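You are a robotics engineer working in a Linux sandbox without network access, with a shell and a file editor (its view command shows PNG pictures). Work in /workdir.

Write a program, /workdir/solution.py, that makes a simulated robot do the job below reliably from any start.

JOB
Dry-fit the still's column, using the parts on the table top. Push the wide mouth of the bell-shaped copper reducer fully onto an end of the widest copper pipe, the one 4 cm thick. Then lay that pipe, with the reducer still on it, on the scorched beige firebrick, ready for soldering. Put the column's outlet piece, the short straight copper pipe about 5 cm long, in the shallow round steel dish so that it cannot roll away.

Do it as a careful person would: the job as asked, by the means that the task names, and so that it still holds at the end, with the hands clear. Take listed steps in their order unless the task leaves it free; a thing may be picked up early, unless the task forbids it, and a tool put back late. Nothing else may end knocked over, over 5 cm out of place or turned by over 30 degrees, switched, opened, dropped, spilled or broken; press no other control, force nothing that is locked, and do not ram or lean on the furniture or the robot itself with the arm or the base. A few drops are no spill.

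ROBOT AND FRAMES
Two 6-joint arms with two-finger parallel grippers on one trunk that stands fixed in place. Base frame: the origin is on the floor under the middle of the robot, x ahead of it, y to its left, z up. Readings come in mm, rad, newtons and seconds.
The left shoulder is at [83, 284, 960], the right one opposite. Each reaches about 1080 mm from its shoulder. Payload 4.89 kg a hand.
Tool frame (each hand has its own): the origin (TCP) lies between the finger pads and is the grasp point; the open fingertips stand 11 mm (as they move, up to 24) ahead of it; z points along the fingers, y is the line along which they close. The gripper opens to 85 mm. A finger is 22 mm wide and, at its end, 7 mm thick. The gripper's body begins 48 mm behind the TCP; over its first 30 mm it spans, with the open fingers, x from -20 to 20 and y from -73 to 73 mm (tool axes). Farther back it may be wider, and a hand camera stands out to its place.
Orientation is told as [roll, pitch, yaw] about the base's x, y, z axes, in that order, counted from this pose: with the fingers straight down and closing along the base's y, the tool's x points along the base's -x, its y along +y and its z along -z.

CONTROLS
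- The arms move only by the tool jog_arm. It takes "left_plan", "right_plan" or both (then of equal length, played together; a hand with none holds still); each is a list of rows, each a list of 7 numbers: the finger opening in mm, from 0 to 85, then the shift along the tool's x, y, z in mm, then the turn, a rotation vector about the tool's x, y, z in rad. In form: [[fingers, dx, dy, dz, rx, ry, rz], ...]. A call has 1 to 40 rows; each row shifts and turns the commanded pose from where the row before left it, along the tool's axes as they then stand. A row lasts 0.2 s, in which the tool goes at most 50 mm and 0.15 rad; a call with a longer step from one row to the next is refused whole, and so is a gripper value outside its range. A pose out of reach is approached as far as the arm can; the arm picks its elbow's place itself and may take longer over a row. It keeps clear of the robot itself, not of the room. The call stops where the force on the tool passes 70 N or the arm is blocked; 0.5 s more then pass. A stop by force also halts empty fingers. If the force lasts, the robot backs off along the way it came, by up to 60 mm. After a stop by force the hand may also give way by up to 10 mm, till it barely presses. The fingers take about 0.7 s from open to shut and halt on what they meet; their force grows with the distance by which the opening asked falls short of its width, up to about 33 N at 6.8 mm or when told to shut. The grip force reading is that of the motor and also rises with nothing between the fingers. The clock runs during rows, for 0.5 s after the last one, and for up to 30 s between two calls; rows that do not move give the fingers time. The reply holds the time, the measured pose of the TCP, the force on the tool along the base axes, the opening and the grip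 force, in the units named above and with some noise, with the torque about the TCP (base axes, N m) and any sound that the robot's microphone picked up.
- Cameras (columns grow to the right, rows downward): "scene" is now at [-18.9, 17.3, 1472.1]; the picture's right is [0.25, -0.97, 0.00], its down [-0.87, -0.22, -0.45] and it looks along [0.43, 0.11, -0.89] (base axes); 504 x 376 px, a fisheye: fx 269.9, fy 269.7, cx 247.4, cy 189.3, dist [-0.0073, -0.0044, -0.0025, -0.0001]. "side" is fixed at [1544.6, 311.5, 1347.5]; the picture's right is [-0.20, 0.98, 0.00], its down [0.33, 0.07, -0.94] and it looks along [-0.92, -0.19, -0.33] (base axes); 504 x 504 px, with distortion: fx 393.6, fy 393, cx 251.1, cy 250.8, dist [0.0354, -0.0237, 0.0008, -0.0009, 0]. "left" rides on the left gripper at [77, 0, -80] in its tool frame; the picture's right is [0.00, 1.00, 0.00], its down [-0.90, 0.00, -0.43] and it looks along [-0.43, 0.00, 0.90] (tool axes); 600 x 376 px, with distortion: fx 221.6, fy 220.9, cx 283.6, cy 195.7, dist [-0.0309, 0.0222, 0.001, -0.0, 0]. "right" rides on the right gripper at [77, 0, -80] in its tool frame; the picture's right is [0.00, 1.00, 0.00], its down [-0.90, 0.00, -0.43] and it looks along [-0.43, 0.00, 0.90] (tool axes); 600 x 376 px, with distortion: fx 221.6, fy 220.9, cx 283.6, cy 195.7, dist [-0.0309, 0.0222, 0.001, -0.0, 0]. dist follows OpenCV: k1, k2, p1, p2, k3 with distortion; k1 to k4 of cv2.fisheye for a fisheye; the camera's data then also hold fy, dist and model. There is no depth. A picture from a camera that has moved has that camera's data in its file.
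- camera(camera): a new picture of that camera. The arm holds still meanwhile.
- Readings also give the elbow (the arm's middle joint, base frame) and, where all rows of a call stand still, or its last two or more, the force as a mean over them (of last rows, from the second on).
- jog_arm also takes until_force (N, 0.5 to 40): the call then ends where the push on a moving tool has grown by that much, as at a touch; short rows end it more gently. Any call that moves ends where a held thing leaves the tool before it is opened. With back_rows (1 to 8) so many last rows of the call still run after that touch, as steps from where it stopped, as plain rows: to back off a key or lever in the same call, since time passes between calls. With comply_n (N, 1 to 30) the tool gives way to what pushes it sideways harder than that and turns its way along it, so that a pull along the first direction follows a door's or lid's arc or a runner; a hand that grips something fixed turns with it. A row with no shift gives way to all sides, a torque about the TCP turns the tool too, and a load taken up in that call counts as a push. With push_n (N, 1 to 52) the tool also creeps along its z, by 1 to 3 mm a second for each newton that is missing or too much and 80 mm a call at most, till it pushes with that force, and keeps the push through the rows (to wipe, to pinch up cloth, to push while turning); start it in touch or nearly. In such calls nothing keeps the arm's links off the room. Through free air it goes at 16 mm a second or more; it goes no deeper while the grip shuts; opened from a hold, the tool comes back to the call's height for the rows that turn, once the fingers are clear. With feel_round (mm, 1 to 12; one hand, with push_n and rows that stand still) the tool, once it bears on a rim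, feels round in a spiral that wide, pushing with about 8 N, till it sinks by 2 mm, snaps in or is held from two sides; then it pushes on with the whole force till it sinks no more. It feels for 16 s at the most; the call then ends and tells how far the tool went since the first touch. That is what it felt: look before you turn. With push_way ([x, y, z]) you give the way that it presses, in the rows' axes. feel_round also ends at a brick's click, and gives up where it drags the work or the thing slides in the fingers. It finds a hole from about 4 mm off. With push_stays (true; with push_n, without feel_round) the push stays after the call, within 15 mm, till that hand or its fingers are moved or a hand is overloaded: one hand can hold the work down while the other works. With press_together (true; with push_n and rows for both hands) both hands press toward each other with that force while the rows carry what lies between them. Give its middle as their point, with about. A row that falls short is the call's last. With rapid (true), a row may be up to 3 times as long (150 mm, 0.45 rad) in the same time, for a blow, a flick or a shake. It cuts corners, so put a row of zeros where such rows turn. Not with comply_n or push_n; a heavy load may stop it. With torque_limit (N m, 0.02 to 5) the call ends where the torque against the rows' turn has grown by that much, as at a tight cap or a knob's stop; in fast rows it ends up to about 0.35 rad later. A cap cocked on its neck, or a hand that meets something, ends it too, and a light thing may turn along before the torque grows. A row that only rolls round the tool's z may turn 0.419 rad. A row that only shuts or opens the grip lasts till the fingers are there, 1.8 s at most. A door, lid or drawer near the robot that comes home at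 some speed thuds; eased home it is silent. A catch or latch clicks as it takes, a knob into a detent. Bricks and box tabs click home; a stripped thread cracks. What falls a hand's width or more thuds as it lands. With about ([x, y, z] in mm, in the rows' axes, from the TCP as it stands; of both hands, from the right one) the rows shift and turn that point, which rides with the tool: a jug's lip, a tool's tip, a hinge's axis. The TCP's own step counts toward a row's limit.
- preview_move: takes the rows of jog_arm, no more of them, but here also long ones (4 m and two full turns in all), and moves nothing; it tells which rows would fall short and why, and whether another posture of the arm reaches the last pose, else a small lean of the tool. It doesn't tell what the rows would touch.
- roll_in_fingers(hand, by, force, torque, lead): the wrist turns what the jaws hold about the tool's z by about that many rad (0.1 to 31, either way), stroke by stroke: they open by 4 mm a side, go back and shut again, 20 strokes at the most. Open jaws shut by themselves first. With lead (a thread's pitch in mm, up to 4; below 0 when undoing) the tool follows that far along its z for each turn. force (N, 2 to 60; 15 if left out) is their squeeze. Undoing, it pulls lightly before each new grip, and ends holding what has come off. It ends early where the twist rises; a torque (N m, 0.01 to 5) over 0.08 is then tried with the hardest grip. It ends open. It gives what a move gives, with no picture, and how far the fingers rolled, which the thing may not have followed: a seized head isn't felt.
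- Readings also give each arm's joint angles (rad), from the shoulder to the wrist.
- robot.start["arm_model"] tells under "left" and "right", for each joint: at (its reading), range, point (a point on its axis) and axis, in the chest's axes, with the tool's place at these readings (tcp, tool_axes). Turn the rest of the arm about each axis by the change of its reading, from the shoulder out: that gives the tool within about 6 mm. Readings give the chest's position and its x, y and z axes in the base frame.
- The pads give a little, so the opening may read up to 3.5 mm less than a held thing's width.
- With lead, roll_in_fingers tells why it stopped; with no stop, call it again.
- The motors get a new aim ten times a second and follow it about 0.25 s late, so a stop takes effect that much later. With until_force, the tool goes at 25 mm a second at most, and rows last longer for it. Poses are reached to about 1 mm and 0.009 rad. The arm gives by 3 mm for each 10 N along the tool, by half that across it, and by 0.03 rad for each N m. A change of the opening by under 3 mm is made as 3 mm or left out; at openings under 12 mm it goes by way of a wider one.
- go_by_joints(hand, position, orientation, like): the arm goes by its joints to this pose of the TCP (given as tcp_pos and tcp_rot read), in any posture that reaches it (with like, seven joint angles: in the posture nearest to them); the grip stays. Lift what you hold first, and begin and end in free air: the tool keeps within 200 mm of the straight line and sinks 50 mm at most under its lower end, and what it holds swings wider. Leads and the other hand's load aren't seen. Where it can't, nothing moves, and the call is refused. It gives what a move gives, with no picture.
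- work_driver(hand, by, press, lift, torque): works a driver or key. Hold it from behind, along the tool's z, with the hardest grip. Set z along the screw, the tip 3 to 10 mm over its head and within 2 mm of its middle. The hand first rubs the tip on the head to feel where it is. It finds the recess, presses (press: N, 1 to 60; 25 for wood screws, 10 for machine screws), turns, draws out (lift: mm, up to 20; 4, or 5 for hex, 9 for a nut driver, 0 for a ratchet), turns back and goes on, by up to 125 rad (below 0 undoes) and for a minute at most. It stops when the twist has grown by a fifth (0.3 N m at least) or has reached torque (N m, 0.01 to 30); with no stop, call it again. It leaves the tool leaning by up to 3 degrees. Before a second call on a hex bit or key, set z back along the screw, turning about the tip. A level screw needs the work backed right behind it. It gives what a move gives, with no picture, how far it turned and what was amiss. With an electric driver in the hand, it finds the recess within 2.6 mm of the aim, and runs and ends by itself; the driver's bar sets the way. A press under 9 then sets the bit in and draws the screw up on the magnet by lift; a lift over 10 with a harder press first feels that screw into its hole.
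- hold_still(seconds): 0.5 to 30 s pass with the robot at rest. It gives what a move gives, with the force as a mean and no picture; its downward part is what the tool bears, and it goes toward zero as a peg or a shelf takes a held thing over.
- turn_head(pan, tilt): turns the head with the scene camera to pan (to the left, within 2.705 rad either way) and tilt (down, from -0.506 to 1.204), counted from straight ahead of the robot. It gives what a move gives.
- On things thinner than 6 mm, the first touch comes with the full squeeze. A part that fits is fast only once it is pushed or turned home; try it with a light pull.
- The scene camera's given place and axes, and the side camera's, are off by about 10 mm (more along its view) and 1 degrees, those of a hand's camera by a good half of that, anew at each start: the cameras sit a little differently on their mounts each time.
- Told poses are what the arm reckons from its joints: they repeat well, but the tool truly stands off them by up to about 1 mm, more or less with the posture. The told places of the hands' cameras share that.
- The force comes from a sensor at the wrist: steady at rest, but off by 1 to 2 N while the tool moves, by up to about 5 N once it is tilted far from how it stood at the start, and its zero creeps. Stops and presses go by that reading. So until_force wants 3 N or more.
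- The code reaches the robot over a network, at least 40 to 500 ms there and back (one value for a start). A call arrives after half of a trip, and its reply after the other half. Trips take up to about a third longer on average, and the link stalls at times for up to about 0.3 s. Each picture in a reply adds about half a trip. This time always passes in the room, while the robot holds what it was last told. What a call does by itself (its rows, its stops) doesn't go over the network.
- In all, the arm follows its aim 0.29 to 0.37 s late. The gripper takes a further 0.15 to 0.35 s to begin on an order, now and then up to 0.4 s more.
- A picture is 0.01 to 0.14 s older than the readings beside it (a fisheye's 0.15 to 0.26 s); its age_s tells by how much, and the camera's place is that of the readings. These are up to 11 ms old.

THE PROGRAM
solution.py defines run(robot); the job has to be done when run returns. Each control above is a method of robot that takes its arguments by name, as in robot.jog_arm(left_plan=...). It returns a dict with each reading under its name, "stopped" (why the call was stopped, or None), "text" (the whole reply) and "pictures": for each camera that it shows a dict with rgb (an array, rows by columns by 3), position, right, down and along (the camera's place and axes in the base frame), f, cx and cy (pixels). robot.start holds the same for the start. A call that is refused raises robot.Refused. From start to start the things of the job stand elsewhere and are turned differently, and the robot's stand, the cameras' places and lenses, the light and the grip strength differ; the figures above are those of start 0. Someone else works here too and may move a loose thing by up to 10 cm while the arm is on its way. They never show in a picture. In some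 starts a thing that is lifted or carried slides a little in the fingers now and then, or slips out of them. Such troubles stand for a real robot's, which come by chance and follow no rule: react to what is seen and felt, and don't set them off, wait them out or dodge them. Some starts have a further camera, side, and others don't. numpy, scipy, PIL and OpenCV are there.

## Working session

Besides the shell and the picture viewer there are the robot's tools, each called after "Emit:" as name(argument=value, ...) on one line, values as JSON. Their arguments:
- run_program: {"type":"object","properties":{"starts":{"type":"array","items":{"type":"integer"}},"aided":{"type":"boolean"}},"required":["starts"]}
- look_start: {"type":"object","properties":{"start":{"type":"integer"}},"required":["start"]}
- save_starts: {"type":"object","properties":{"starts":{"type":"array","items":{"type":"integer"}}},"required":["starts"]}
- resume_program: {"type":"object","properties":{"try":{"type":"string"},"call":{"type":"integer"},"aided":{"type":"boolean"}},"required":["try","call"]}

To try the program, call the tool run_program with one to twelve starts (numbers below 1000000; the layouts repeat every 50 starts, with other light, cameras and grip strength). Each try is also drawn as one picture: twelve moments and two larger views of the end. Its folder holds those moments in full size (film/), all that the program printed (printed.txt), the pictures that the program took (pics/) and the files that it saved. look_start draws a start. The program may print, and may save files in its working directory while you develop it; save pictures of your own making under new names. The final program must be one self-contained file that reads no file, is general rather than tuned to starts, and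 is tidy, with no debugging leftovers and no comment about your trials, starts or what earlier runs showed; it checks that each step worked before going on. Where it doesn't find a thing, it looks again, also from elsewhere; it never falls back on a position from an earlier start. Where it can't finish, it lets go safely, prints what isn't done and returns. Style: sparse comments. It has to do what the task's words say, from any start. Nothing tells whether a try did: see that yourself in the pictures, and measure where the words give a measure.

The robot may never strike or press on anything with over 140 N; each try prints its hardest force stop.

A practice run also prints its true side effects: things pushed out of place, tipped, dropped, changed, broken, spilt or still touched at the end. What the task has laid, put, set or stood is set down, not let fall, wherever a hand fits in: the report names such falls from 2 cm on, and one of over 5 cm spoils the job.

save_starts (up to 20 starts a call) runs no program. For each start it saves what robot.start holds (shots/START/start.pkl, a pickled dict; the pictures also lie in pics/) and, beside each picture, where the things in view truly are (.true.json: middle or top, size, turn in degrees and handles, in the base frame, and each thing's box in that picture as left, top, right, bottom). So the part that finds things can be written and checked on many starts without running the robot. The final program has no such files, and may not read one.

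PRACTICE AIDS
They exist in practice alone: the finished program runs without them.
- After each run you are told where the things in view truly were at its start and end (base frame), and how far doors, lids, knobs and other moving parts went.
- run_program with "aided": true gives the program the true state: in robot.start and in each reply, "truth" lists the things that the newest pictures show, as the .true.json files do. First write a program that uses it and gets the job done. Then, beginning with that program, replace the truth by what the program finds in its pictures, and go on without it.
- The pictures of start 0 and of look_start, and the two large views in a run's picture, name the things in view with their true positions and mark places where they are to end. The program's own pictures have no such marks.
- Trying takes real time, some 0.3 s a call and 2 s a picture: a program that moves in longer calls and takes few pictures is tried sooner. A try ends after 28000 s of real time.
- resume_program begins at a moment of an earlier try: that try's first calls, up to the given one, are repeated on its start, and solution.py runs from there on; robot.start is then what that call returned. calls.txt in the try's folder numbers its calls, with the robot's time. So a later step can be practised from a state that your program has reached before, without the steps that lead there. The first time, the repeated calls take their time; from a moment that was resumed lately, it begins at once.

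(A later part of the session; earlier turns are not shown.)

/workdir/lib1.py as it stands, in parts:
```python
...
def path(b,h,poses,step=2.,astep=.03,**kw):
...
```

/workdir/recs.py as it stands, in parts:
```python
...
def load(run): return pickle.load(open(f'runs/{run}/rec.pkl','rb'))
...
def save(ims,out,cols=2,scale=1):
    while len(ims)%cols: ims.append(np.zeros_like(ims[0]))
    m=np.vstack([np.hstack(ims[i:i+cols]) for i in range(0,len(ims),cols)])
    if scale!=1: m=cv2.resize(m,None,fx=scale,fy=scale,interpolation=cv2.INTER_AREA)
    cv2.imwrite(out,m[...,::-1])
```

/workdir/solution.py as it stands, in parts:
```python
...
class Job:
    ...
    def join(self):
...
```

Emit:
run_program(starts=[251,256,262,264,268,274,279,286,290,297])

```text
start 251: the program ran to its end; ended at 305 s after 154 calls; force stops 0; side effects: none; picture: runs/040_start251/film.png
truly, at the start (base frame, mm): wide copper pipe middle [703.0, -63.0, 911.0], turned -94.0 degrees; firebrick top [600.0, -430.0, 922.0], turned 90.0 degrees; short copper pipe middle [864.0, 180.0, 898.0], turned -5.0 degrees; steel parts dish middle [575.0, 410.0, 912.0], turned 91.0 degrees; firebrick middle [600.0, -430.0, 906.0], turned 90.0 degrees; first bend of the large copper sheet middle [728.0, -200.0, 890.0], turned to -0.0 degrees (shut 0.0, open 45.0); medium copper pipe middle [626.0, 192.0, 901.0], turned -23.0 degrees; second bend of the large copper sheet middle [728.0, -143.0, 890.0], turned to -0.0 degrees (shut 0.0, open 45.0); third bend of the large copper sheet middle [728.0, -86.0, 890.0], turned to 0.0 degrees (shut 0.0, open 45.0); 29 cm thin copper pipe middle [688.0, 154.0, 898.0], turned -22.0 degrees; fourth bend of the large copper sheet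 middle [728.0, -29.0, 890.0], turned to -0.0 degrees (shut 0.0, open 45.0)
truly, at the end (base frame, mm): wide copper pipe middle [601.0, -429.0, 942.0], turned 0.0 degrees; firebrick top [600.0, -430.0, 922.0], turned 90.0 degrees; short copper pipe middle [575.0, 408.0, 912.0], turned -6.0 degrees; steel parts dish middle [575.0, 410.0, 912.0], turned 91.0 degrees; firebrick middle [600.0, -430.0, 906.0], turned 90.0 degrees; copper reducer coupling middle [601.0, -268.0, 942.0], turned 0.0 degrees; copper tee middle [727.0, 413.0, 909.0], turned -40.0 degrees; eleventh bend of the large copper sheet middle [728.0, 424.0, 890.0], turned to -0.0 degrees (shut 0.0, open 45.0); twelfth bend of the large copper sheet middle [728.0, 481.0, 890.0], turned to -0.0 degrees (shut 0.0, open 45.0); flat copper ring middle [558.0, 626.0, 890.0], turned 90.0 degrees; tenth bend of the large copper sheet middle [728.0, 368.0, 890.0], turned to -0.0 degrees (shut 0.0, open 45.0); copper tee middle [752.0, 392.0, 902.0], turned -35.0 degrees; ninth bend of the large copper sheet middle [728.0, 311.0, 890.0], turned to -0.0 degrees (shut 0.0, open 45.0); medium copper pipe middle [626.0, 192.0, 901.0], turned -23.0 degrees; eighth bend of the large copper sheet middle [728.0, 254.0, 890.0], turned to -0.0 degrees (shut 0.0, open 45.0); right-angle copper elbow middle [819.0, 419.0, 900.0], turned 28.0 degrees
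truly, parts that move: first bend of the large copper sheet turns from 0 (shut) to 45 (open) degrees: -0 at the start, -0 to -0 on the way, -0 at the end; second bend of the large copper sheet turns from 0 (shut) to 45 (open) degrees: -0 at the start, -0 to -0 on the way, -0 at the end; third bend of the large copper sheet turns from 0 (shut) to 45 (open) degrees: 0 at the start, 0 to 0 on the way, 0 at the end; fourth bend of the large copper sheet turns from 0 (shut) to 45 (open) degrees: -0 at the start, -0 to -0 on the way, -0 at the end; seventh bend of the large copper sheet turns from 0 (shut) to 45 (open) degrees: 0 at the start, 0 to 0 on the way, 0 at the end; sixth bend of the large copper sheet turns from 0 (shut) to 45 (open) degrees: 0 at the start, 0 to 0 on the way, 0 at the end; eighth bend of the large copper sheet turns from 0 (shut) to 45 (open) degrees: -0 at the start, -0 to -0 on the way, -0 at the end; fifth bend of the large copper sheet turns from 0 (shut) to 45 (open) degrees: -0 at the start, -0 to -0 on the way, -0 at the end
Done.

start 256: the program ran to its end; ended at 280 s after 151 calls; force stops 0; side effects: none; picture: runs/040_start256/film.png
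truly, at the start (base frame, mm): wide copper pipe middle [703.0, 37.0, 911.0], turned -94.0 degrees; firebrick top [600.0, -330.0, 922.0], turned 90.0 degrees; short copper pipe middle [864.0, 280.0, 898.0], turned -5.0 degrees; steel parts dish middle [581.0, 516.0, 912.0], turned -20.0 degrees; medium copper pipe middle [626.0, 292.0, 901.0], turned -23.0 degrees; ninth bend of the large copper sheet middle [728.0, 411.0, 890.0], turned to -0.0 degrees (shut 0.0, open 45.0); copper tee middle [727.0, 513.0, 909.0], turned -40.0 degrees; tenth bend of the large copper sheet middle [728.0, 468.0, 890.0], turned to -0.0 degrees (shut 0.0, open 45.0); eighth bend of the large copper sheet middle [728.0, 354.0, 890.0], turned to -0.0 degrees (shut 0.0, open 45.0); copper tee middle [752.0, 492.0, 902.0], turned -35.0 degrees; eleventh bend of the large copper sheet middle [728.0, 524.0, 890.0], turned to -0.0 degrees (shut 0.0, open 45.0); 29 cm thin copper pipe middle [688.0, 254.0, 898.0], turned -22.0 degrees; seventh bend of the large copper sheet middle [728.0, 297.0, 890.0], turned to 0.0 degrees (shut 0.0, open 45.0); twelfth bend of the large copper sheet middle [728.0, 581.0, 890.0], turned to -0.0 degrees (shut 0.0, open 45.0); large copper sheet middle [728.0, 241.0, 890.0], turned 90.0 degrees; shallow copper elbow middle [818.0, 433.0, 900.0], turned -158.0 degrees
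truly, at the end (base frame, mm): wide copper pipe middle [600.0, -327.0, 942.0], turned 0.0 degrees; firebrick top [600.0, -330.0, 922.0], turned 90.0 degrees; short copper pipe middle [581.0, 514.0, 912.0], turned -4.0 degrees; steel parts dish middle [581.0, 516.0, 912.0], turned -20.0 degrees; firebrick middle [600.0, -330.0, 906.0], turned 90.0 degrees; medium copper pipe middle [626.0, 292.0, 901.0], turned -23.0 degrees; ninth bend of the large copper sheet middle [728.0, 411.0, 890.0], turned to -0.0 degrees (shut 0.0, open 45.0); copper tee middle [727.0, 513.0, 909.0], turned -40.0 degrees; tenth bend of the large copper sheet middle [728.0, 468.0, 890.0], turned to -0.0 degrees (shut 0.0, open 45.0); eighth bend of the large copper sheet middle [728.0, 354.0, 890.0], turned to -0.0 degrees (shut 0.0, open 45.0); copper tee middle [752.0, 492.0, 902.0], turned -35.0 degrees; eleventh bend of the large copper sheet middle [728.0, 524.0, 890.0], turned to -0.0 degrees (shut 0.0, open 45.0); 29 cm thin copper pipe middle [688.0, 254.0, 898.0], turned -22.0 degrees; copper reducer coupling middle [601.0, -166.0, 942.0], turned 0.0 degrees; seventh bend of the large copper sheet middle [728.0, 297.0, 890.0], turned to 0.0 degrees (shut 0.0, open 45.0); twelfth bend of the large copper sheet middle [728.0, 581.0, 890.0], turned to -0.0 degrees (shut 0.0, open 45.0)
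truly, parts that move: ninth bend of the large copper sheet turns from 0 (shut) to 45 (open) degrees: -0 at the start, -0 to -0 on the way, -0 at the end; tenth bend of the large copper sheet turns from 0 (shut) to 45 (open) degrees: -0 at the start, -0 to -0 on the way, -0 at the end; eighth bend of the large copper sheet turns from 0 (shut) to 45 (open) degrees: -0 at the start, -0 to -0 on the way, -0 at the end; eleventh bend of the large copper sheet turns from 0 (shut) to 45 (open) degrees: -0 at the start, -0 to -0 on the way, -0 at the end; seventh bend of the large copper sheet turns from 0 (shut) to 45 (open) degrees: 0 at the start, 0 to 0 on the way, 0 at the end; twelfth bend of the large copper sheet turns from 0 (shut) to 45 (open) degrees: -0 at the start, -0 to -0 on the way, -0 at the end; fifth bend of the large copper sheet turns from 0 (shut) to 45 (open) degrees: -0 at the start, -0 to -0 on the way, -0 at the end; sixth bend of the large copper sheet turns from 0 (shut) to 45 (open) degrees: 0 at the start, 0 to 0 on the way, 0 at the end
Done.

start 262: the program ran to its end; ended at 342 s after 167 calls; force stops 0; side effects: none; picture: runs/040_start262/film.png
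truly, at the start (base frame, mm): wide copper pipe middle [653.0, -62.0, 911.0], turned -94.0 degrees; firebrick top [550.0, -430.0, 922.0], turned 90.0 degrees; short copper pipe middle [814.0, 180.0, 898.0], turned -5.0 degrees; steel parts dish middle [533.0, 399.0, 912.0], turned 87.0 degrees; medium copper pipe middle [576.0, 192.0, 901.0], turned -23.0 degrees; ninth bend of the large copper sheet middle [677.0, 311.0, 890.0], turned to -0.0 degrees (shut 0.0, open 45.0); eighth bend of the large copper sheet middle [677.0, 254.0, 890.0], turned to -0.0 degrees (shut 0.0, open 45.0); tenth bend of the large copper sheet middle [677.0, 368.0, 890.0], turned to -0.0 degrees (shut 0.0, open 45.0); seventh bend of the large copper sheet middle [677.0, 198.0, 890.0], turned to 0.0 degrees (shut 0.0, open 45.0); 29 cm thin copper pipe middle [638.0, 154.0, 898.0], turned -22.0 degrees; copper tee middle [702.0, 392.0, 902.0], turned -35.0 degrees; copper tee middle [676.0, 413.0, 909.0], turned -40.0 degrees; eleventh bend of the large copper sheet middle [677.0, 424.0, 890.0], turned to -0.0 degrees (shut 0.0, open 45.0); shallow copper elbow middle [767.0, 333.0, 900.0], turned -158.0 degrees; large copper sheet middle [678.0, 141.0, 890.0], turned 90.0 degrees; right-angle copper elbow middle [769.0, 419.0, 900.0], turned 28.0 degrees
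truly, at the end (base frame, mm): wide copper pipe middle [551.0, -430.0, 942.0], turned 0.0 degrees; firebrick top [550.0, -430.0, 922.0], turned 90.0 degrees; short copper pipe middle [533.0, 400.0, 912.0], turned -5.0 degrees; steel parts dish middle [533.0, 399.0, 912.0], turned 87.0 degrees; firebrick middle [550.0, -430.0, 906.0], turned 90.0 degrees; copper reducer coupling middle [550.0, -269.0, 942.0], turned 0.0 degrees; copper tee middle [676.0, 413.0, 909.0], turned -40.0 degrees; eleventh bend of the large copper sheet middle [677.0, 424.0, 890.0], turned to 0.0 degrees (shut 0.0, open 45.0); twelfth bend of the large copper sheet middle [677.0, 481.0, 890.0], turned to -0.0 degrees (shut 0.0, open 45.0); copper tee middle [702.0, 392.0, 902.0], turned -35.0 degrees; tenth bend of the large copper sheet middle [677.0, 368.0, 890.0], turned to -0.0 degrees (shut 0.0, open 45.0); ninth bend of the large copper sheet middle [677.0, 311.0, 890.0], turned to -0.0 degrees (shut 0.0, open 45.0); flat copper ring middle [508.0, 626.0, 890.0], turned 90.0 degrees; right-angle copper elbow middle [769.0, 419.0, 900.0], turned 28.0 degrees; eighth bend of the large copper sheet middle [677.0, 254.0, 890.0], turned to -0.0 degrees (shut 0.0, open 45.0); medium copper pipe middle [576.0, 192.0, 901.0], turned -23.0 degrees
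truly, parts that move: ninth bend of the large copper sheet turns from 0 (shut) to 45 (open) degrees: -0 at the start, -0 to -0 on the way, -0 at the end; eighth bend of the large copper sheet turns from 0 (shut) to 45 (open) degrees: -0 at the start, -0 to -0 on the way, -0 at the end; tenth bend of the large copper sheet turns from 0 (shut) to 45 (open) degrees: -0 at the start, -0 to -0 on the way, -0 at the end; seventh bend of the large copper sheet turns from 0 (shut) to 45 (open) degrees: 0 at the start, 0 to 0 on the way, 0 at the end; eleventh bend of the large copper sheet turns from 0 (shut) to 45 (open) degrees: -0 at the start, -0 to -0 on the way, 0 at the end; sixth bend of the large copper sheet turns from 0 (shut) to 45 (open) degrees: 0 at the start, 0 to 0 on the way, 0 at the end; fifth bend of the large copper sheet turns from 0 (shut) to 45 (open) degrees: -0 at the start, -0 to -0 on the way, -0 at the end; fourth bend of the large copper sheet turns from 0 (shut) to 45 (open) degrees: -0 at the start, -0 to -0 on the way, -0 at the end
Done.

start 264: the program ran to its end; ended at 292 s after 184 calls; force stops 0; side effects: none; picture: runs/040_start264/film.png
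truly, at the start (base frame, mm): wide copper pipe middle [653.0, -13.0, 911.0], turned -94.0 degrees; firebrick top [550.0, -380.0, 922.0], turned 90.0 degrees; short copper pipe middle [814.0, 230.0, 898.0], turned -5.0 degrees; steel parts dish middle [542.0, 456.0, 912.0], turned 7.0 degrees; medium copper pipe middle [576.0, 242.0, 901.0], turned -23.0 degrees; first bend of the large copper sheet middle [678.0, -150.0, 890.0], turned to -0.0 degrees (shut 0.0, open 45.0); firebrick middle [550.0, -380.0, 906.0], turned 90.0 degrees; second bend of the large copper sheet middle [678.0, -93.0, 890.0], turned to -0.0 degrees (shut 0.0, open 45.0); 29 cm thin copper pipe middle [638.0, 204.0, 898.0], turned -22.0 degrees; third bend of the large copper sheet middle [678.0, -36.0, 890.0], turned to 0.0 degrees (shut 0.0, open 45.0); seventh bend of the large copper sheet middle [678.0, 247.0, 890.0], turned to 0.0 degrees (shut 0.0, open 45.0); eighth bend of the large copper sheet middle [678.0, 304.0, 890.0], turned to -0.0 degrees (shut 0.0, open 45.0); large copper sheet middle [678.0, 191.0, 890.0], turned 90.0 degrees; ninth bend of the large copper sheet middle [678.0, 361.0, 890.0], turned to -0.0 degrees (shut 0.0, open 45.0); fourth bend of the large copper sheet middle [678.0, 21.0, 890.0], turned to -0.0 degrees (shut 0.0, open 45.0); sixth bend of the large copper sheet middle [678.0, 134.0, 890.0], turned to 0.0 degrees (shut 0.0, open 45.0)
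truly, at the end (base frame, mm): wide copper pipe middle [551.0, -376.0, 942.0], turned 1.0 degrees; firebrick top [550.0, -380.0, 922.0], turned 90.0 degrees; short copper pipe middle [542.0, 455.0, 912.0], turned -6.0 degrees; steel parts dish middle [542.0, 456.0, 912.0], turned 7.0 degrees; firebrick middle [550.0, -380.0, 906.0], turned 90.0 degrees; copper tee middle [677.0, 463.0, 909.0], turned -40.0 degrees; tenth bend of the large copper sheet middle [678.0, 418.0, 890.0], turned to -0.0 degrees (shut 0.0, open 45.0); copper tee middle [702.0, 442.0, 902.0], turned -35.0 degrees; eleventh bend of the large copper sheet middle [678.0, 474.0, 890.0], turned to 0.0 degrees (shut 0.0, open 45.0); ninth bend of the large copper sheet middle [678.0, 361.0, 890.0], turned to -0.0 degrees (shut 0.0, open 45.0); copper reducer coupling middle [549.0, -215.0, 942.0], turned 1.0 degrees; twelfth bend of the large copper sheet middle [678.0, 531.0, 890.0], turned to -0.0 degrees (shut 0.0, open 45.0); medium copper pipe middle [576.0, 242.0, 901.0], turned -23.0 degrees; eighth bend of the large copper sheet middle [678.0, 304.0, 890.0], turned to -0.0 degrees (shut 0.0, open 45.0); right-angle copper elbow middle [769.0, 469.0, 900.0], turned 28.0 degrees; shallow copper elbow middle [768.0, 383.0, 900.0], turned -158.0 degrees
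truly, parts that move: first bend of the large copper sheet turns from 0 (shut) to 45 (open) degrees: -0 at the start, -0 to -0 on the way, -0 at the end; second bend of the large copper sheet turns from 0 (shut) to 45 (open) degrees: -0 at the start, -0 to -0 on the way, -0 at the end; third bend of the large copper sheet turns from 0 (shut) to 45 (open) degrees: 0 at the start, 0 to 0 on the way, 0 at the end; seventh bend of the large copper sheet turns from 0 (shut) to 45 (open) degrees: 0 at the start, 0 to 0 on the way, 0 at the end; eighth bend of the large copper sheet turns from 0 (shut) to 45 (open) degrees: -0 at the start, -0 to -0 on the way, -0 at the end; ninth bend of the large copper sheet turns from 0 (shut) to 45 (open) degrees: -0 at the start, -0 to -0 on the way, -0 at the end; fourth bend of the large copper sheet turns from 0 (shut) to 45 (open) degrees: -0 at the start, -0 to -0 on the way, -0 at the end; sixth bend of the large copper sheet turns from 0 (shut) to 45 (open) degrees: 0 at the start, 0 to 0 on the way, 0 at the end
Done.

start 268: the program ran to its end; ended at 265 s after 154 calls; force stops 0; side effects: none; picture: runs/040_start268/film.png
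truly, at the start (base frame, mm): wide copper pipe middle [703.0, -63.0, 911.0], turned -94.0 degrees; firebrick top [600.0, -430.0, 922.0], turned 90.0 degrees; short copper pipe middle [864.0, 180.0, 898.0], turned -5.0 degrees; steel parts dish middle [563.0, 415.0, 912.0], turned -178.0 degrees; firebrick middle [600.0, -430.0, 906.0], turned 90.0 degrees; first bend of the large copper sheet middle [728.0, -200.0, 890.0], turned to -0.0 degrees (shut 0.0, open 45.0); second bend of the large copper sheet middle [728.0, -143.0, 890.0], turned to -0.0 degrees (shut 0.0, open 45.0); third bend of the large copper sheet middle [728.0, -86.0, 890.0], turned to 0.0 degrees (shut 0.0, open 45.0); medium copper pipe middle [626.0, 192.0, 901.0], turned -23.0 degrees; fourth bend of the large copper sheet middle [728.0, -29.0, 890.0], turned to -0.0 degrees (shut 0.0, open 45.0); 29 cm thin copper pipe middle [688.0, 154.0, 898.0], turned -22.0 degrees; fifth bend of the large copper sheet middle [728.0, 27.0, 890.0], turned to -0.0 degrees (shut 0.0, open 45.0); copper reducer coupling middle [774.0, 14.0, 911.0], turned -109.0 degrees
truly, at the end (base frame, mm): wide copper pipe middle [601.0, -426.0, 942.0], turned 0.0 degrees; firebrick top [600.0, -430.0, 922.0], turned 90.0 degrees; short copper pipe middle [563.0, 413.0, 912.0], turned -6.0 degrees; steel parts dish middle [563.0, 415.0, 912.0], turned -178.0 degrees; firebrick middle [600.0, -430.0, 906.0], turned 90.0 degrees; copper reducer coupling middle [601.0, -265.0, 942.0], turned 0.0 degrees; copper tee middle [727.0, 413.0, 909.0], turned -40.0 degrees; eleventh bend of the large copper sheet middle [728.0, 424.0, 890.0], turned to -0.0 degrees (shut 0.0, open 45.0); twelfth bend of the large copper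 sheet middle [728.0, 481.0, 890.0], turned to -0.0 degrees (shut 0.0, open 45.0); flat copper ring middle [558.0, 626.0, 890.0], turned 90.0 degrees; tenth bend of the large copper sheet middle [728.0, 368.0, 890.0], turned to -0.0 degrees (shut 0.0, open 45.0); copper tee middle [752.0, 392.0, 902.0], turned -35.0 degrees; ninth bend of the large copper sheet middle [728.0, 311.0, 890.0], turned to -0.0 degrees (shut 0.0, open 45.0); medium copper pipe middle [626.0, 192.0, 901.0], turned -23.0 degrees; eighth bend of the large copper sheet middle [728.0, 254.0, 890.0], turned to -0.0 degrees (shut 0.0, open 45.0); right-angle copper elbow middle [819.0, 419.0, 900.0], turned 28.0 degrees
truly, parts that move: first bend of the large copper sheet turns from 0 (shut) to 45 (open) degrees: -0 at the start, -0 to -0 on the way, -0 at the end; second bend of the large copper sheet turns from 0 (shut) to 45 (open) degrees: -0 at the start, -0 to -0 on the way, -0 at the end; third bend of the large copper sheet turns from 0 (shut) to 45 (open) degrees: 0 at the start, 0 to 0 on the way, 0 at the end; fourth bend of the large copper sheet turns from 0 (shut) to 45 (open) degrees: -0 at the start, -0 to -0 on the way, -0 at the end; fifth bend of the large copper sheet turns from 0 (shut) to 45 (open) degrees: -0 at the start, -0 to -0 on the way, -0 at the end; seventh bend of the large copper sheet turns from 0 (shut) to 45 (open) degrees: 0 at the start, 0 to 0 on the way, 0 at the end; sixth bend of the large copper sheet turns from 0 (shut) to 45 (open) degrees: 0 at the start, 0 to 0 on the way, 0 at the end; eighth bend of the large copper sheet turns from 0 (shut) to 45 (open) degrees: -0 at the start, -0 to -0 on the way, -0 at the end
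Done.

start 274: the program ran to its end; ended at 281 s after 171 calls; force stops 0; side effects: none; picture: runs/040_start274/film.png
truly, at the start (base frame, mm): wide copper pipe middle [553.0, -63.0, 911.0], turned -94.0 degrees; firebrick top [450.0, -430.0, 922.0], turned 90.0 degrees; short copper pipe middle [714.0, 180.0, 898.0], turned -5.0 degrees; steel parts dish middle [428.0, 398.0, 912.0], turned 7.0 degrees; medium copper pipe middle [476.0, 192.0, 901.0], turned -23.0 degrees; 29 cm thin copper pipe middle [538.0, 154.0, 898.0], turned -22.0 degrees; seventh bend of the large copper sheet middle [578.0, 197.0, 890.0], turned to 0.0 degrees (shut 0.0, open 45.0); eighth bend of the large copper sheet middle [578.0, 254.0, 890.0], turned to -0.0 degrees (shut 0.0, open 45.0); large copper sheet middle [578.0, 141.0, 890.0], turned 90.0 degrees; ninth bend of the large copper sheet middle [578.0, 311.0, 890.0], turned to -0.0 degrees (shut 0.0, open 45.0); sixth bend of the large copper sheet middle [578.0, 84.0, 890.0], turned to 0.0 degrees (shut 0.0, open 45.0); second bend of the large copper sheet middle [578.0, -143.0, 890.0], turned to -0.0 degrees (shut 0.0, open 45.0); third bend of the large copper sheet middle [578.0, -86.0, 890.0], turned to 0.0 degrees (shut 0.0, open 45.0); first bend of the large copper sheet middle [578.0, -200.0, 890.0], turned to -0.0 degrees (shut 0.0, open 45.0); copper reducer coupling middle [624.0, 14.0, 911.0], turned -109.0 degrees; tenth bend of the large copper sheet middle [578.0, 368.0, 890.0], turned to -0.0 degrees (shut 0.0, open 45.0)
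truly, at the end (base frame, mm): wide copper pipe middle [451.0, -427.0, 942.0], turned 0.0 degrees; firebrick top [450.0, -430.0, 922.0], turned 90.0 degrees; short copper pipe middle [429.0, 399.0, 913.0], turned 172.0 degrees; steel parts dish middle [428.0, 398.0, 912.0], turned 7.0 degrees; copper tee middle [577.0, 413.0, 909.0], turned -40.0 degrees; copper tee middle [602.0, 392.0, 902.0], turned -35.0 degrees; eleventh bend of the large copper sheet middle [578.0, 424.0, 890.0], turned to 0.0 degrees (shut 0.0, open 45.0); firebrick middle [450.0, -430.0, 906.0], turned 90.0 degrees; twelfth bend of the large copper sheet middle [578.0, 481.0, 890.0], turned to -0.0 degrees (shut 0.0, open 45.0); tenth bend of the large copper sheet middle [578.0, 368.0, 890.0], turned to -0.0 degrees (shut 0.0, open 45.0); right-angle copper elbow middle [669.0, 419.0, 900.0], turned 28.0 degrees; copper reducer coupling middle [451.0, -266.0, 942.0], turned 0.0 degrees; ninth bend of the large copper sheet middle [578.0, 311.0, 890.0], turned to -0.0 degrees (shut 0.0, open 45.0); shallow copper elbow middle [668.0, 333.0, 900.0], turned -158.0 degrees; right-angle copper elbow middle [722.0, 398.0, 900.0], turned 12.0 degrees; eighth bend of the large copper sheet middle [578.0, 254.0, 890.0], turned to -0.0 degrees (shut 0.0, open 45.0)
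truly, parts that move: seventh bend of the large copper sheet turns from 0 (shut) to 45 (open) degrees: 0 at the start, 0 to 0 on the way, 0 at the end; eighth bend of the large copper sheet turns from 0 (shut) to 45 (open) degrees: -0 at the start, -0 to -0 on the way, -0 at the end; ninth bend of the large copper sheet turns from 0 (shut) to 45 (open) degrees: -0 at the start, -0 to -0 on the way, -0 at the end; sixth bend of the large copper sheet turns from 0 (shut) to 45 (open) degrees: 0 at the start, 0 to 0 on the way, 0 at the end; second bend of the large copper sheet turns from 0 (shut) to 45 (open) degrees: -0 at the start, -0 to -0 on the way, -0 at the end; third bend of the large copper sheet turns from 0 (shut) to 45 (open) degrees: 0 at the start, 0 to 0 on the way, 0 at the end; first bend of the large copper sheet turns from 0 (shut) to 45 (open) degrees: -0 at the start, -0 to -0 on the way, -0 at the end; tenth bend of the large copper sheet turns from 0 (shut) to 45 (open) degrees: -0 at the start, -0 to -0 on the way, -0 at the end
Done.

start 279: the program ran to its end; ended at 250 s after 149 calls; force stops 0; side effects: none; picture: runs/040_start279/film.png
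truly, at the start (base frame, mm): wide copper pipe middle [703.0, -13.0, 911.0], turned -94.0 degrees; firebrick top [600.0, -380.0, 922.0], turned 90.0 degrees; short copper pipe middle [864.0, 230.0, 898.0], turned -5.0 degrees; steel parts dish middle [588.0, 480.0, 912.0], turned -92.0 degrees; medium copper pipe middle [626.0, 242.0, 901.0], turned -23.0 degrees; 29 cm thin copper pipe middle [688.0, 204.0, 898.0], turned -22.0 degrees; seventh bend of the large copper sheet middle [728.0, 247.0, 890.0], turned to 0.0 degrees (shut 0.0, open 45.0); eighth bend of the large copper sheet middle [728.0, 304.0, 890.0], turned to -0.0 degrees (shut 0.0, open 45.0); large copper sheet middle [728.0, 191.0, 890.0], turned 90.0 degrees; ninth bend of the large copper sheet middle [728.0, 361.0, 890.0], turned to -0.0 degrees (shut 0.0, open 45.0); sixth bend of the large copper sheet middle [728.0, 134.0, 890.0], turned to 0.0 degrees (shut 0.0, open 45.0); tenth bend of the large copper sheet middle [728.0, 418.0, 890.0], turned to -0.0 degrees (shut 0.0, open 45.0); copper tee middle [752.0, 442.0, 902.0], turned -35.0 degrees; copper tee middle [727.0, 463.0, 909.0], turned -40.0 degrees; firebrick middle [600.0, -380.0, 906.0], turned 90.0 degrees; fifth bend of the large copper sheet middle [728.0, 77.0, 890.0], turned to -0.0 degrees (shut 0.0, open 45.0)
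truly, at the end (base frame, mm): wide copper pipe middle [600.0, -378.0, 942.0], turned 0.0 degrees; firebrick top [600.0, -380.0, 922.0], turned 90.0 degrees; short copper pipe middle [587.0, 479.0, 912.0], turned -4.0 degrees; steel parts dish middle [588.0, 480.0, 912.0], turned -92.0 degrees; firebrick middle [600.0, -380.0, 906.0], turned 90.0 degrees; copper reducer coupling middle [600.0, -217.0, 942.0], turned 0.0 degrees; copper tee middle [727.0, 463.0, 909.0], turned -40.0 degrees; tenth bend of the large copper sheet middle [728.0, 418.0, 890.0], turned to -0.0 degrees (shut 0.0, open 45.0); eleventh bend of the large copper sheet middle [728.0, 474.0, 890.0], turned to -0.0 degrees (shut 0.0, open 45.0); medium copper pipe middle [626.0, 242.0, 901.0], turned -23.0 degrees; copper tee middle [752.0, 442.0, 902.0], turned -35.0 degrees; ninth bend of the large copper sheet middle [728.0, 361.0, 890.0], turned to -0.0 degrees (shut 0.0, open 45.0); twelfth bend of the large copper sheet middle [728.0, 531.0, 890.0], turned to -0.0 degrees (shut 0.0, open 45.0); eighth bend of the large copper sheet middle [728.0, 304.0, 890.0], turned to -0.0 degrees (shut 0.0, open 45.0); flat copper ring middle [558.0, 676.0, 890.0], turned 90.0 degrees; seventh bend of the large copper sheet middle [728.0, 247.0, 890.0], turned to 0.0 degrees (shut 0.0, open 45.0)
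truly, parts that move: seventh bend of the large copper sheet turns from 0 (shut) to 45 (open) degrees: 0 at the start, 0 to 0 on the way, 0 at the end; eighth bend of the large copper sheet turns from 0 (shut) to 45 (open) degrees: -0 at the start, -0 to -0 on the way, -0 at the end; ninth bend of the large copper sheet turns from 0 (shut) to 45 (open) degrees: -0 at the start, -0 to -0 on the way, -0 at the end; sixth bend of the large copper sheet turns from 0 (shut) to 45 (open) degrees: 0 at the start, 0 to 0 on the way, 0 at the end; tenth bend of the large copper sheet turns from 0 (shut) to 45 (open) degrees: -0 at the start, -0 to -0 on the way, -0 at the end; fifth bend of the large copper sheet turns from 0 (shut) to 45 (open) degrees: -0 at the start, -0 to -0 on the way, -0 at the end; fourth bend of the large copper sheet turns from 0 (shut) to 45 (open) degrees: -0 at the start, -0 to -0 on the way, -0 at the end; third bend of the large copper sheet turns from 0 (shut) to 45 (open) degrees: 0 at the start, 0 to 0 on the way, 0 at the end
Done.

start 286: the program ran to its end; ended at 287 s after 184 calls; force stops 0; side effects: none; picture: runs/040_start286/film.png
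truly, at the start (base frame, mm): wide copper pipe middle [703.0, -13.0, 911.0], turned -94.0 degrees; firebrick top [600.0, -380.0, 922.0], turned 90.0 degrees; short copper pipe middle [864.0, 230.0, 898.0], turned -5.0 degrees; steel parts dish middle [576.0, 484.0, 912.0], turned -177.0 degrees; medium copper pipe middle [626.0, 242.0, 901.0], turned -23.0 degrees; 29 cm thin copper pipe middle [688.0, 204.0, 898.0], turned -22.0 degrees; first bend of the large copper sheet middle [728.0, -150.0, 890.0], turned to -0.0 degrees (shut 0.0, open 45.0); second bend of the large copper sheet middle [728.0, -93.0, 890.0], turned to -0.0 degrees (shut 0.0, open 45.0); third bend of the large copper sheet middle [728.0, -36.0, 890.0], turned to 0.0 degrees (shut 0.0, open 45.0); seventh bend of the large copper sheet middle [728.0, 247.0, 890.0], turned to 0.0 degrees (shut 0.0, open 45.0); firebrick middle [600.0, -380.0, 906.0], turned 90.0 degrees; eighth bend of the large copper sheet middle [728.0, 304.0, 890.0], turned to -0.0 degrees (shut 0.0, open 45.0); large copper sheet middle [728.0, 191.0, 890.0], turned 90.0 degrees; ninth bend of the large copper sheet middle [728.0, 361.0, 890.0], turned to -0.0 degrees (shut 0.0, open 45.0); sixth bend of the large copper sheet middle [728.0, 134.0, 890.0], turned to 0.0 degrees (shut 0.0, open 45.0); fourth bend of the large copper sheet middle [728.0, 21.0, 890.0], turned to -0.0 degrees (shut 0.0, open 45.0)
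truly, at the end (base frame, mm): wide copper pipe middle [601.0, -376.0, 942.0], turned -1.0 degrees; firebrick top [600.0, -380.0, 922.0], turned 90.0 degrees; short copper pipe middle [575.0, 483.0, 912.0], turned -4.0 degrees; steel parts dish middle [576.0, 484.0, 912.0], turned -177.0 degrees; firebrick middle [600.0, -380.0, 906.0], turned 90.0 degrees; copper reducer coupling middle [603.0, -216.0, 942.0], turned -1.0 degrees; copper tee middle [729.0, 461.0, 909.0], turned -39.0 degrees; tenth bend of the large copper sheet middle [728.0, 418.0, 890.0], turned to -0.0 degrees (shut 0.0, open 45.0); eleventh bend of the large copper sheet middle [728.0, 474.0, 890.0], turned to -0.0 degrees (shut 0.0, open 45.0); medium copper pipe middle [626.0, 242.0, 902.0], turned -23.0 degrees; copper tee middle [752.0, 442.0, 902.0], turned -36.0 degrees; ninth bend of the large copper sheet middle [728.0, 361.0, 890.0], turned to 0.0 degrees (shut 0.0, open 45.0); twelfth bend of the large copper sheet middle [728.0, 531.0, 890.0], turned to 0.0 degrees (shut 0.0, open 45.0); eighth bend of the large copper sheet middle [728.0, 304.0, 890.0], turned to -0.0 degrees (shut 0.0, open 45.0); flat copper ring middle [558.0, 676.0, 890.0], turned 90.0 degrees; seventh bend of the large copper sheet middle [728.0, 247.0, 890.0], turned to 0.0 degrees (shut 0.0, open 45.0)
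truly, parts that move: first bend of the large copper sheet turns from 0 (shut) to 45 (open) degrees: -0 at the start, -0 to -0 on the way, -0 at the end; second bend of the large copper sheet turns from 0 (shut) to 45 (open) degrees: -0 at the start, -0 to -0 on the way, -0 at the end; third bend of the large copper sheet turns from 0 (shut) to 45 (open) degrees: 0 at the start, 0 to 0 on the way, 0 at the end; seventh bend of the large copper sheet turns from 0 (shut) to 45 (open) degrees: 0 at the start, 0 to 0 on the way, 0 at the end; eighth bend of the large copper sheet turns from 0 (shut) to 45 (open) degrees: -0 at the start, -0 to -0 on the way, -0 at the end; ninth bend of the large copper sheet turns from 0 (shut) to 45 (open) degrees: -0 at the start, -0 to -0 on the way, 0 at the end; sixth bend of the large copper sheet turns from 0 (shut) to 45 (open) degrees: 0 at the start, 0 to 0 on the way, 0 at the end; fourth bend of the large copper sheet turns from 0 (shut) to 45 (open) degrees: -0 at the start, -0 to -0 on the way, -0 at the end
Done.

start 290: the program ran to its end; ended at 306 s after 160 calls; force stops 0; side effects: none; picture: runs/040_start290/film.png
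truly, at the start (base frame, mm): wide copper pipe middle [653.0, -63.0, 911.0], turned -94.0 degrees; firebrick top [550.0, -430.0, 922.0], turned 90.0 degrees; short copper pipe middle [814.0, 180.0, 898.0], turned -5.0 degrees; steel parts dish middle [517.0, 426.0, 912.0], turned -91.0 degrees; copper tee middle [677.0, 413.0, 909.0], turned -40.0 degrees; ninth bend of the large copper sheet middle [678.0, 311.0, 890.0], turned to -0.0 degrees (shut 0.0, open 45.0); tenth bend of the large copper sheet middle [678.0, 368.0, 890.0], turned to -0.0 degrees (shut 0.0, open 45.0); copper tee middle [702.0, 392.0, 902.0], turned -35.0 degrees; medium copper pipe middle [576.0, 192.0, 901.0], turned -23.0 degrees; eighth bend of the large copper sheet middle [678.0, 254.0, 890.0], turned to -0.0 degrees (shut 0.0, open 45.0); eleventh bend of the large copper sheet middle [678.0, 424.0, 890.0], turned to -0.0 degrees (shut 0.0, open 45.0); seventh bend of the large copper sheet middle [678.0, 197.0, 890.0], turned to 0.0 degrees (shut 0.0, open 45.0); 29 cm thin copper pipe middle [638.0, 154.0, 898.0], turned -22.0 degrees; shallow copper elbow middle [768.0, 333.0, 900.0], turned -158.0 degrees; twelfth bend of the large copper sheet middle [678.0, 481.0, 890.0], turned to -0.0 degrees (shut 0.0, open 45.0); right-angle copper elbow middle [769.0, 419.0, 900.0], turned 28.0 degrees
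truly, at the end (base frame, mm): wide copper pipe middle [549.0, -427.0, 942.0], turned 0.0 degrees; firebrick top [550.0, -430.0, 922.0], turned 90.0 degrees; short copper pipe middle [515.0, 421.0, 912.0], turned -6.0 degrees; steel parts dish middle [517.0, 426.0, 912.0], turned -91.0 degrees; firebrick middle [550.0, -430.0, 906.0], turned 90.0 degrees; copper reducer coupling middle [549.0, -267.0, 942.0], turned 0.0 degrees; copper tee middle [677.0, 413.0, 909.0], turned -40.0 degrees; eleventh bend of the large copper sheet middle [678.0, 424.0, 890.0], turned to 0.0 degrees (shut 0.0, open 45.0); twelfth bend of the large copper sheet middle [678.0, 481.0, 890.0], turned to -0.0 degrees (shut 0.0, open 45.0); copper tee middle [702.0, 392.0, 902.0], turned -35.0 degrees; tenth bend of the large copper sheet middle [678.0, 368.0, 890.0], turned to -0.0 degrees (shut 0.0, open 45.0); ninth bend of the large copper sheet middle [678.0, 311.0, 890.0], turned to -0.0 degrees (shut 0.0, open 45.0); flat copper ring middle [508.0, 626.0, 890.0], turned 90.0 degrees; right-angle copper elbow middle [769.0, 419.0, 900.0], turned 28.0 degrees; eighth bend of the large copper sheet middle [678.0, 254.0, 890.0], turned to -0.0 degrees (shut 0.0, open 45.0); medium copper pipe middle [576.0, 192.0, 901.0], turned -23.0 degrees
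truly, parts that move: ninth bend of the large copper sheet turns from 0 (shut) to 45 (open) degrees: -0 at the start, -0 to -0 on the way, -0 at the end; tenth bend of the large copper sheet turns from 0 (shut) to 45 (open) degrees: -0 at the start, -0 to -0 on the way, -0 at the end; eighth bend of the large copper sheet turns from 0 (shut) to 45 (open) degrees: -0 at the start, -0 to -0 on the way, -0 at the end; eleventh bend of the large copper sheet turns from 0 (shut) to 45 (open) degrees: -0 at the start, -0 to -0 on the way, 0 at the end; seventh bend of the large copper sheet turns from 0 (shut) to 45 (open) degrees: 0 at the start, 0 to 0 on the way, 0 at the end; twelfth bend of the large copper sheet turns from 0 (shut) to 45 (open) degrees: -0 at the start, -0 to -0 on the way, -0 at the end; sixth bend of the large copper sheet turns from 0 (shut) to 45 (open) degrees: 0 at the start, 0 to 0 on the way, 0 at the end; fifth bend of the large copper sheet turns from 0 (shut) to 45 (open) degrees: -0 at the start, -0 to -0 on the way, -0 at the end
Done.

start 297: the program ran to its end; ended at 262 s after 158 calls; force stops 0; side effects: none; picture: runs/040_start297/film.png
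truly, at the start (base frame, mm): wide copper pipe middle [653.0, -13.0, 911.0], turned -94.0 degrees; firebrick top [550.0, -380.0, 922.0], turned 90.0 degrees; short copper pipe middle [814.0, 230.0, 898.0], turned -5.0 degrees; steel parts dish middle [531.0, 480.0, 912.0], turned 164.0 degrees; medium copper pipe middle [576.0, 242.0, 901.0], turned -23.0 degrees; first bend of the large copper sheet middle [678.0, -150.0, 890.0], turned to -0.0 degrees (shut 0.0, open 45.0); second bend of the large copper sheet middle [678.0, -93.0, 890.0], turned to -0.0 degrees (shut 0.0, open 45.0); 29 cm thin copper pipe middle [638.0, 204.0, 898.0], turned -22.0 degrees; third bend of the large copper sheet middle [678.0, -36.0, 890.0], turned to 0.0 degrees (shut 0.0, open 45.0); seventh bend of the large copper sheet middle [678.0, 247.0, 890.0], turned to 0.0 degrees (shut 0.0, open 45.0); fourth bend of the large copper sheet middle [678.0, 21.0, 890.0], turned to -0.0 degrees (shut 0.0, open 45.0); eighth bend of the large copper sheet middle [678.0, 304.0, 890.0], turned to -0.0 degrees (shut 0.0, open 45.0); large copper sheet middle [678.0, 191.0, 890.0], turned 90.0 degrees; firebrick middle [550.0, -380.0, 906.0], turned 90.0 degrees; ninth bend of the large copper sheet middle [678.0, 361.0, 890.0], turned to -0.0 degrees (shut 0.0, open 45.0); sixth bend of the large copper sheet middle [678.0, 134.0, 890.0], turned to 0.0 degrees (shut 0.0, open 45.0)
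truly, at the end (base frame, mm): wide copper pipe middle [550.0, -378.0, 942.0], turned 0.0 degrees; firebrick top [550.0, -380.0, 922.0], turned 90.0 degrees; short copper pipe middle [532.0, 479.0, 912.0], turned -3.0 degrees; steel parts dish middle [531.0, 480.0, 912.0], turned 164.0 degrees; firebrick middle [550.0, -380.0, 906.0], turned 90.0 degrees; copper tee middle [677.0, 463.0, 909.0], turned -40.0 degrees; tenth bend of the large copper sheet middle [678.0, 418.0, 890.0], turned to -0.0 degrees (shut 0.0, open 45.0); copper tee middle [702.0, 442.0, 902.0], turned -35.0 degrees; eleventh bend of the large copper sheet middle [678.0, 474.0, 890.0], turned to 0.0 degrees (shut 0.0, open 45.0); ninth bend of the large copper sheet middle [678.0, 361.0, 890.0], turned to -0.0 degrees (shut 0.0, open 45.0); copper reducer coupling middle [550.0, -217.0, 942.0], turned 0.0 degrees; twelfth bend of the large copper sheet middle [678.0, 531.0, 890.0], turned to -0.0 degrees (shut 0.0, open 45.0); medium copper pipe middle [576.0, 242.0, 901.0], turned -23.0 degrees; eighth bend of the large copper sheet middle [678.0, 304.0, 890.0], turned to -0.0 degrees (shut 0.0, open 45.0); right-angle copper elbow middle [769.0, 469.0, 900.0], turned 28.0 degrees; shallow copper elbow middle [768.0, 383.0, 900.0], turned -158.0 degrees
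truly, parts that move: first bend of the large copper sheet turns from 0 (shut) to 45 (open) degrees: -0 at the start, -0 to -0 on the way, -0 at the end; second bend of the large copper sheet turns from 0 (shut) to 45 (open) degrees: -0 at the start, -0 to -0 on the way, -0 at the end; third bend of the large copper sheet turns from 0 (shut) to 45 (open) degrees: 0 at the start, 0 to 0 on the way, 0 at the end; seventh bend of the large copper sheet turns from 0 (shut) to 45 (open) degrees: 0 at the start, 0 to 0 on the way, 0 at the end; fourth bend of the large copper sheet turns from 0 (shut) to 45 (open) degrees: -0 at the start, -0 to -0 on the way, -0 at the end; eighth bend of the large copper sheet turns from 0 (shut) to 45 (open) degrees: -0 at the start, -0 to -0 on the way, -0 at the end; ninth bend of the large copper sheet turns from 0 (shut) to 45 (open) degrees: -0 at the start, -0 to -0 on the way, -0 at the end; sixth bend of the large copper sheet turns from 0 (shut) to 45 (open) degrees: 0 at the start, 0 to 0 on the way, 0 at the end
Done.
```

```bash
cd /workdir; python3 - <<'E'
import sys,glob,json,os
from PIL import Image, ImageDraw
def pics(s):
    fs=sorted(glob.glob(f'runs/040_start{s}/pics/*_left.png')+glob.glob(f'runs/040_start{s}/pics/*_right.png'))
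    return [f for f in fs if not os.path.basename(f).startswith('000')][16:]
for s in (251,256,262,264,268,274,279,286,290,297):
    fs=pics(s)
    print(s,len(fs),''.join(os.path.basename(f)[4].upper() for f in fs))
E
```

```text
251 33 RRRRRRLLLLLRLLLLRRRRRRRLLLLLLLLLL
256 33 RRRRRRLLLLLRLLLLRRRRRRRLLLLLLLLLL
262 39 RRRRRRLLLLLRLLLLRRRRRRRRRRLLLLLLLLLLLLL
264 42 RRRRRRRRRRRRRRRLLLLLRLLLLRRRRRRRLLLLLLLLLL
268 33 RRRRRRLLLLLRLLLLRRRRRRRLLLLLLLLLL
274 40 RRRRRRLLLLLRLLLLRRRRRRRLLLLLLLLLLLLLLLLL
279 33 RRRRRRLLLLLRLLLLRRRRRRRLLLLLLLLLL
286 40 RRRRRRLLLLLRRRRRRRRLLLLRRRRRRRLLLLLLLLLL
290 33 RRRRRRLLLLLRLLLLRRRRRRRLLLLLLLLLL
297 36 RRRRRRLLLLLRLLLLRRRRRRRLLLLLLLLLLLLL
```

```bash
cd /workdir; python3 - <<'E'
import sys,glob,json,os
from PIL import Image, ImageDraw
def pics(s):
    fs=sorted(glob.glob(f'runs/040_start{s}/pics/*_left.png')+glob.glob(f'runs/040_start{s}/pics/*_right.png'))
    return [f for f in fs if not os.path.basename(f).startswith('000')][16:]
rows=[(264,[3,4,5,6,8,12,13,14]),(286,[5,11,12,13,15,16,17,18]),(274,[25,26,27,28,29,33,34,39]),(262,[20,21,23,25,28,31,35,38]),(297,[23,25,26,28,29,30,32,35])]
W,H=240,150
im=Image.new('RGB',(W*8,H*len(rows)))
for r,(s,ix) in enumerate(rows):
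    fs=pics(s)
    for c,i in enumerate(ix):
        p=Image.open(fs[i]).convert('RGB').resize((W,H),Image.LANCZOS)
        ImageDraw.Draw(p).text((3,3),f'{s} #{i}',fill=(255,255,0))
        im.paste(p,(W*c,H*r))
im.save('tmp/fs1.png')
for s,lo,hi in ((264,0,15),(286,0,20),(274,23,40),(262,16,39),(297,23,36)):
    print(s,[ [round(v) for v in json.load(open(f[:-3]+'json'))['position']] for f in pics(s)[lo:hi]][::1])
E
```

```text
264 [[539, -65, 1121], [673, 34, 1120], [577, -10, 1101], [573, -9, 1018], [574, -9, 974], [524, 86, 1142], [666, 47, 1142], [692, -107, 1142], [511, -94, 1142], [540, -64, 1122], [674, 34, 1122], [580, -8, 1100], [576, -8, 1020], [576, -8, 974], [576, -7, 1076]]
286 [[586, -66, 1121], [694, 21, 1119], [626, -7, 1100], [621, -9, 1018], [621, -8, 970], [621, -9, 1074], [736, 124, 1080], [706, 39, 1080], [711, 85, 1060], [704, 87, 1057], [706, 88, 1012], [698, -242, 1040], [597, 54, 1120], [713, -65, 1119], [625, -9, 1100], [615, -8, 1015], [615, -8, 970], [615, -7, 1072], [701, -237, 1028], [678, 350, 1042]]
274 [[675, 240, 1064], [766, 232, 1062], [720, 246, 1053], [721, 254, 1039], [674, 240, 1060], [765, 230, 1061], [720, 244, 1051], [717, 169, 1063], [807, 160, 1062], [763, 174, 1054], [766, 184, 1041], [766, 183, 996], [468, 455, 1051], [408, 462, 1054], [465, 336, 1083], [375, 349, 1082], [418, 332, 1072]]
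262 [[653, -235, 1028], [643, -465, 1075], [643, -575, 1074], [524, -506, 1074], [455, -463, 1074], [454, -572, 1074], [574, -504, 1074], [492, -549, 1160], [601, -353, 1161], [550, -455, 1141], [697, 338, 1062], [759, 403, 1062], [720, 377, 1054], [775, 240, 1062], [865, 232, 1061], [820, 246, 1051], [820, 256, 1041], [820, 256, 994], [566, 458, 1052], [508, 462, 1055], [482, 347, 1076], [573, 339, 1077], [526, 334, 1067]]
297 [[699, 384, 1064], [756, 452, 1063], [720, 423, 1054], [756, 186, 1060], [845, 176, 1061], [799, 172, 1051], [809, 154, 1042], [809, 154, 998], [557, 415, 1053], [496, 422, 1055], [576, 425, 1076], [486, 423, 1078], [531, 414, 1066]]
```

View /workdir/tmp/fs1.png

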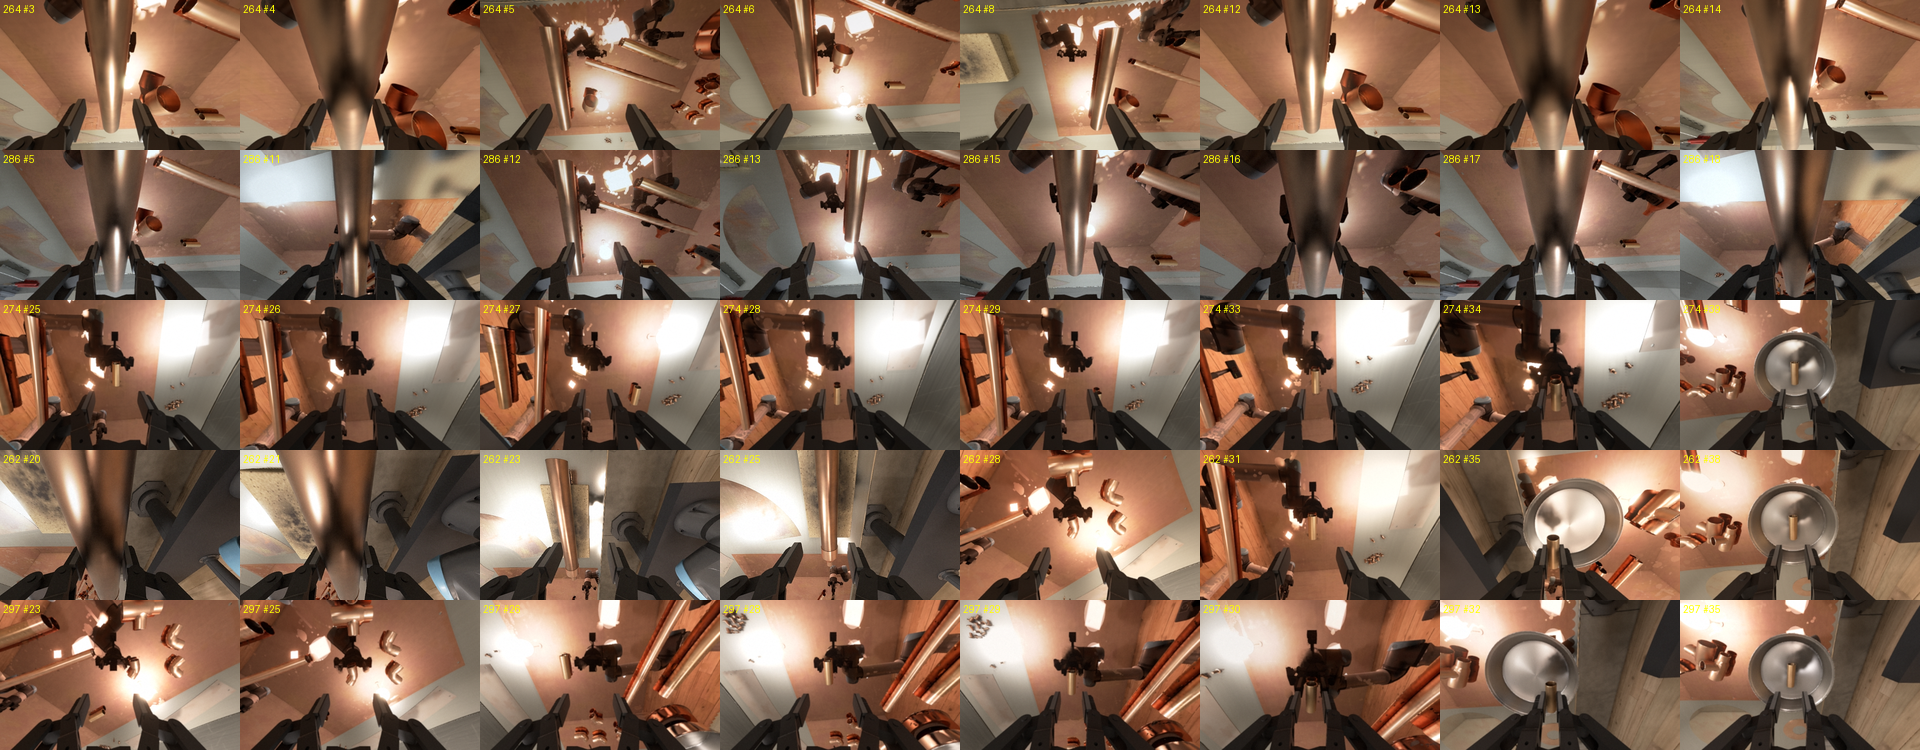

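```bash
cd /workdir; sed -n 32,50p runs/040_start264/calls.txt | tr '\n' ';'; echo; sed -n 32,46p runs/040_start256/calls.txt | tr '\n' ';'; echo; cmp solution.py tmp/final_040.py && cmp solution.py runs/040_start297/solution.py && echo same; grep -n "open(\|pickle\|truth\|print(\|# " solution.py | grep -v "# ----"; wc -l solution.py
```

```text
32 75.5 s jog_arm;33 75.6 s camera;34 77.3 s jog_arm;35 78.2 s jog_arm;36 78.2 s camera;37 82.0 s jog_arm;38 82.1 s camera;39 83.2 s jog_arm;40 85.4 s jog_arm;41 86.7 s jog_arm;42 87.8 s jog_arm;43 89.6 s jog_arm;44 91.1 s jog_arm;45 92.2 s jog_arm;46 93.7 s jog_arm;47 93.7 s camera;48 95.5 s jog_arm;49 95.5 s camera;50 97.2 s jog_arm;
32 82.2 s jog_arm;33 82.5 s camera;34 84.4 s jog_arm;35 84.7 s camera;36 88.9 s jog_arm;37 89.2 s camera;38 90.6 s jog_arm;39 92.7 s jog_arm;40 94.1 s jog_arm;41 95.4 s jog_arm;42 97.3 s jog_arm;43 98.5 s jog_arm;44 98.8 s camera;45 103.1 s jog_arm;46 104.5 s jog_arm;
same
266:# Edges of one fully open finger and of the palm, in the tool's frame.
328:    rests = ()          # (height of the middle, rise) in which it can lie
329:    stands = ()         # (ahead, aside, height) of the TCP for close views
410:    balance = 13.       # where to grasp it, between its balance points without the reducer and with it
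477:        # Sides that run on beyond the ends belong to a longer pipe.
757:OVERVIEW, CRUISE = 190., 170.       # a free hand's TCP over the table
758:CLEARANCE = 58.                     # a load's underside over the table
759:SAG = 42.                           # more for the long pipe, whose end sinks if it slides in the fingers
760:FARTHEST_JOINT = 700.               # so far ahead, both arms still have reach to spare for pushing
763:GIVE, HOLDER_GIVE = 0.66, 0.38      # mm for each newton between the hands: both arms together, the held pipe alone
1342:        print('\n'.join(undone) or 'Done.')
1346 solution.py
```

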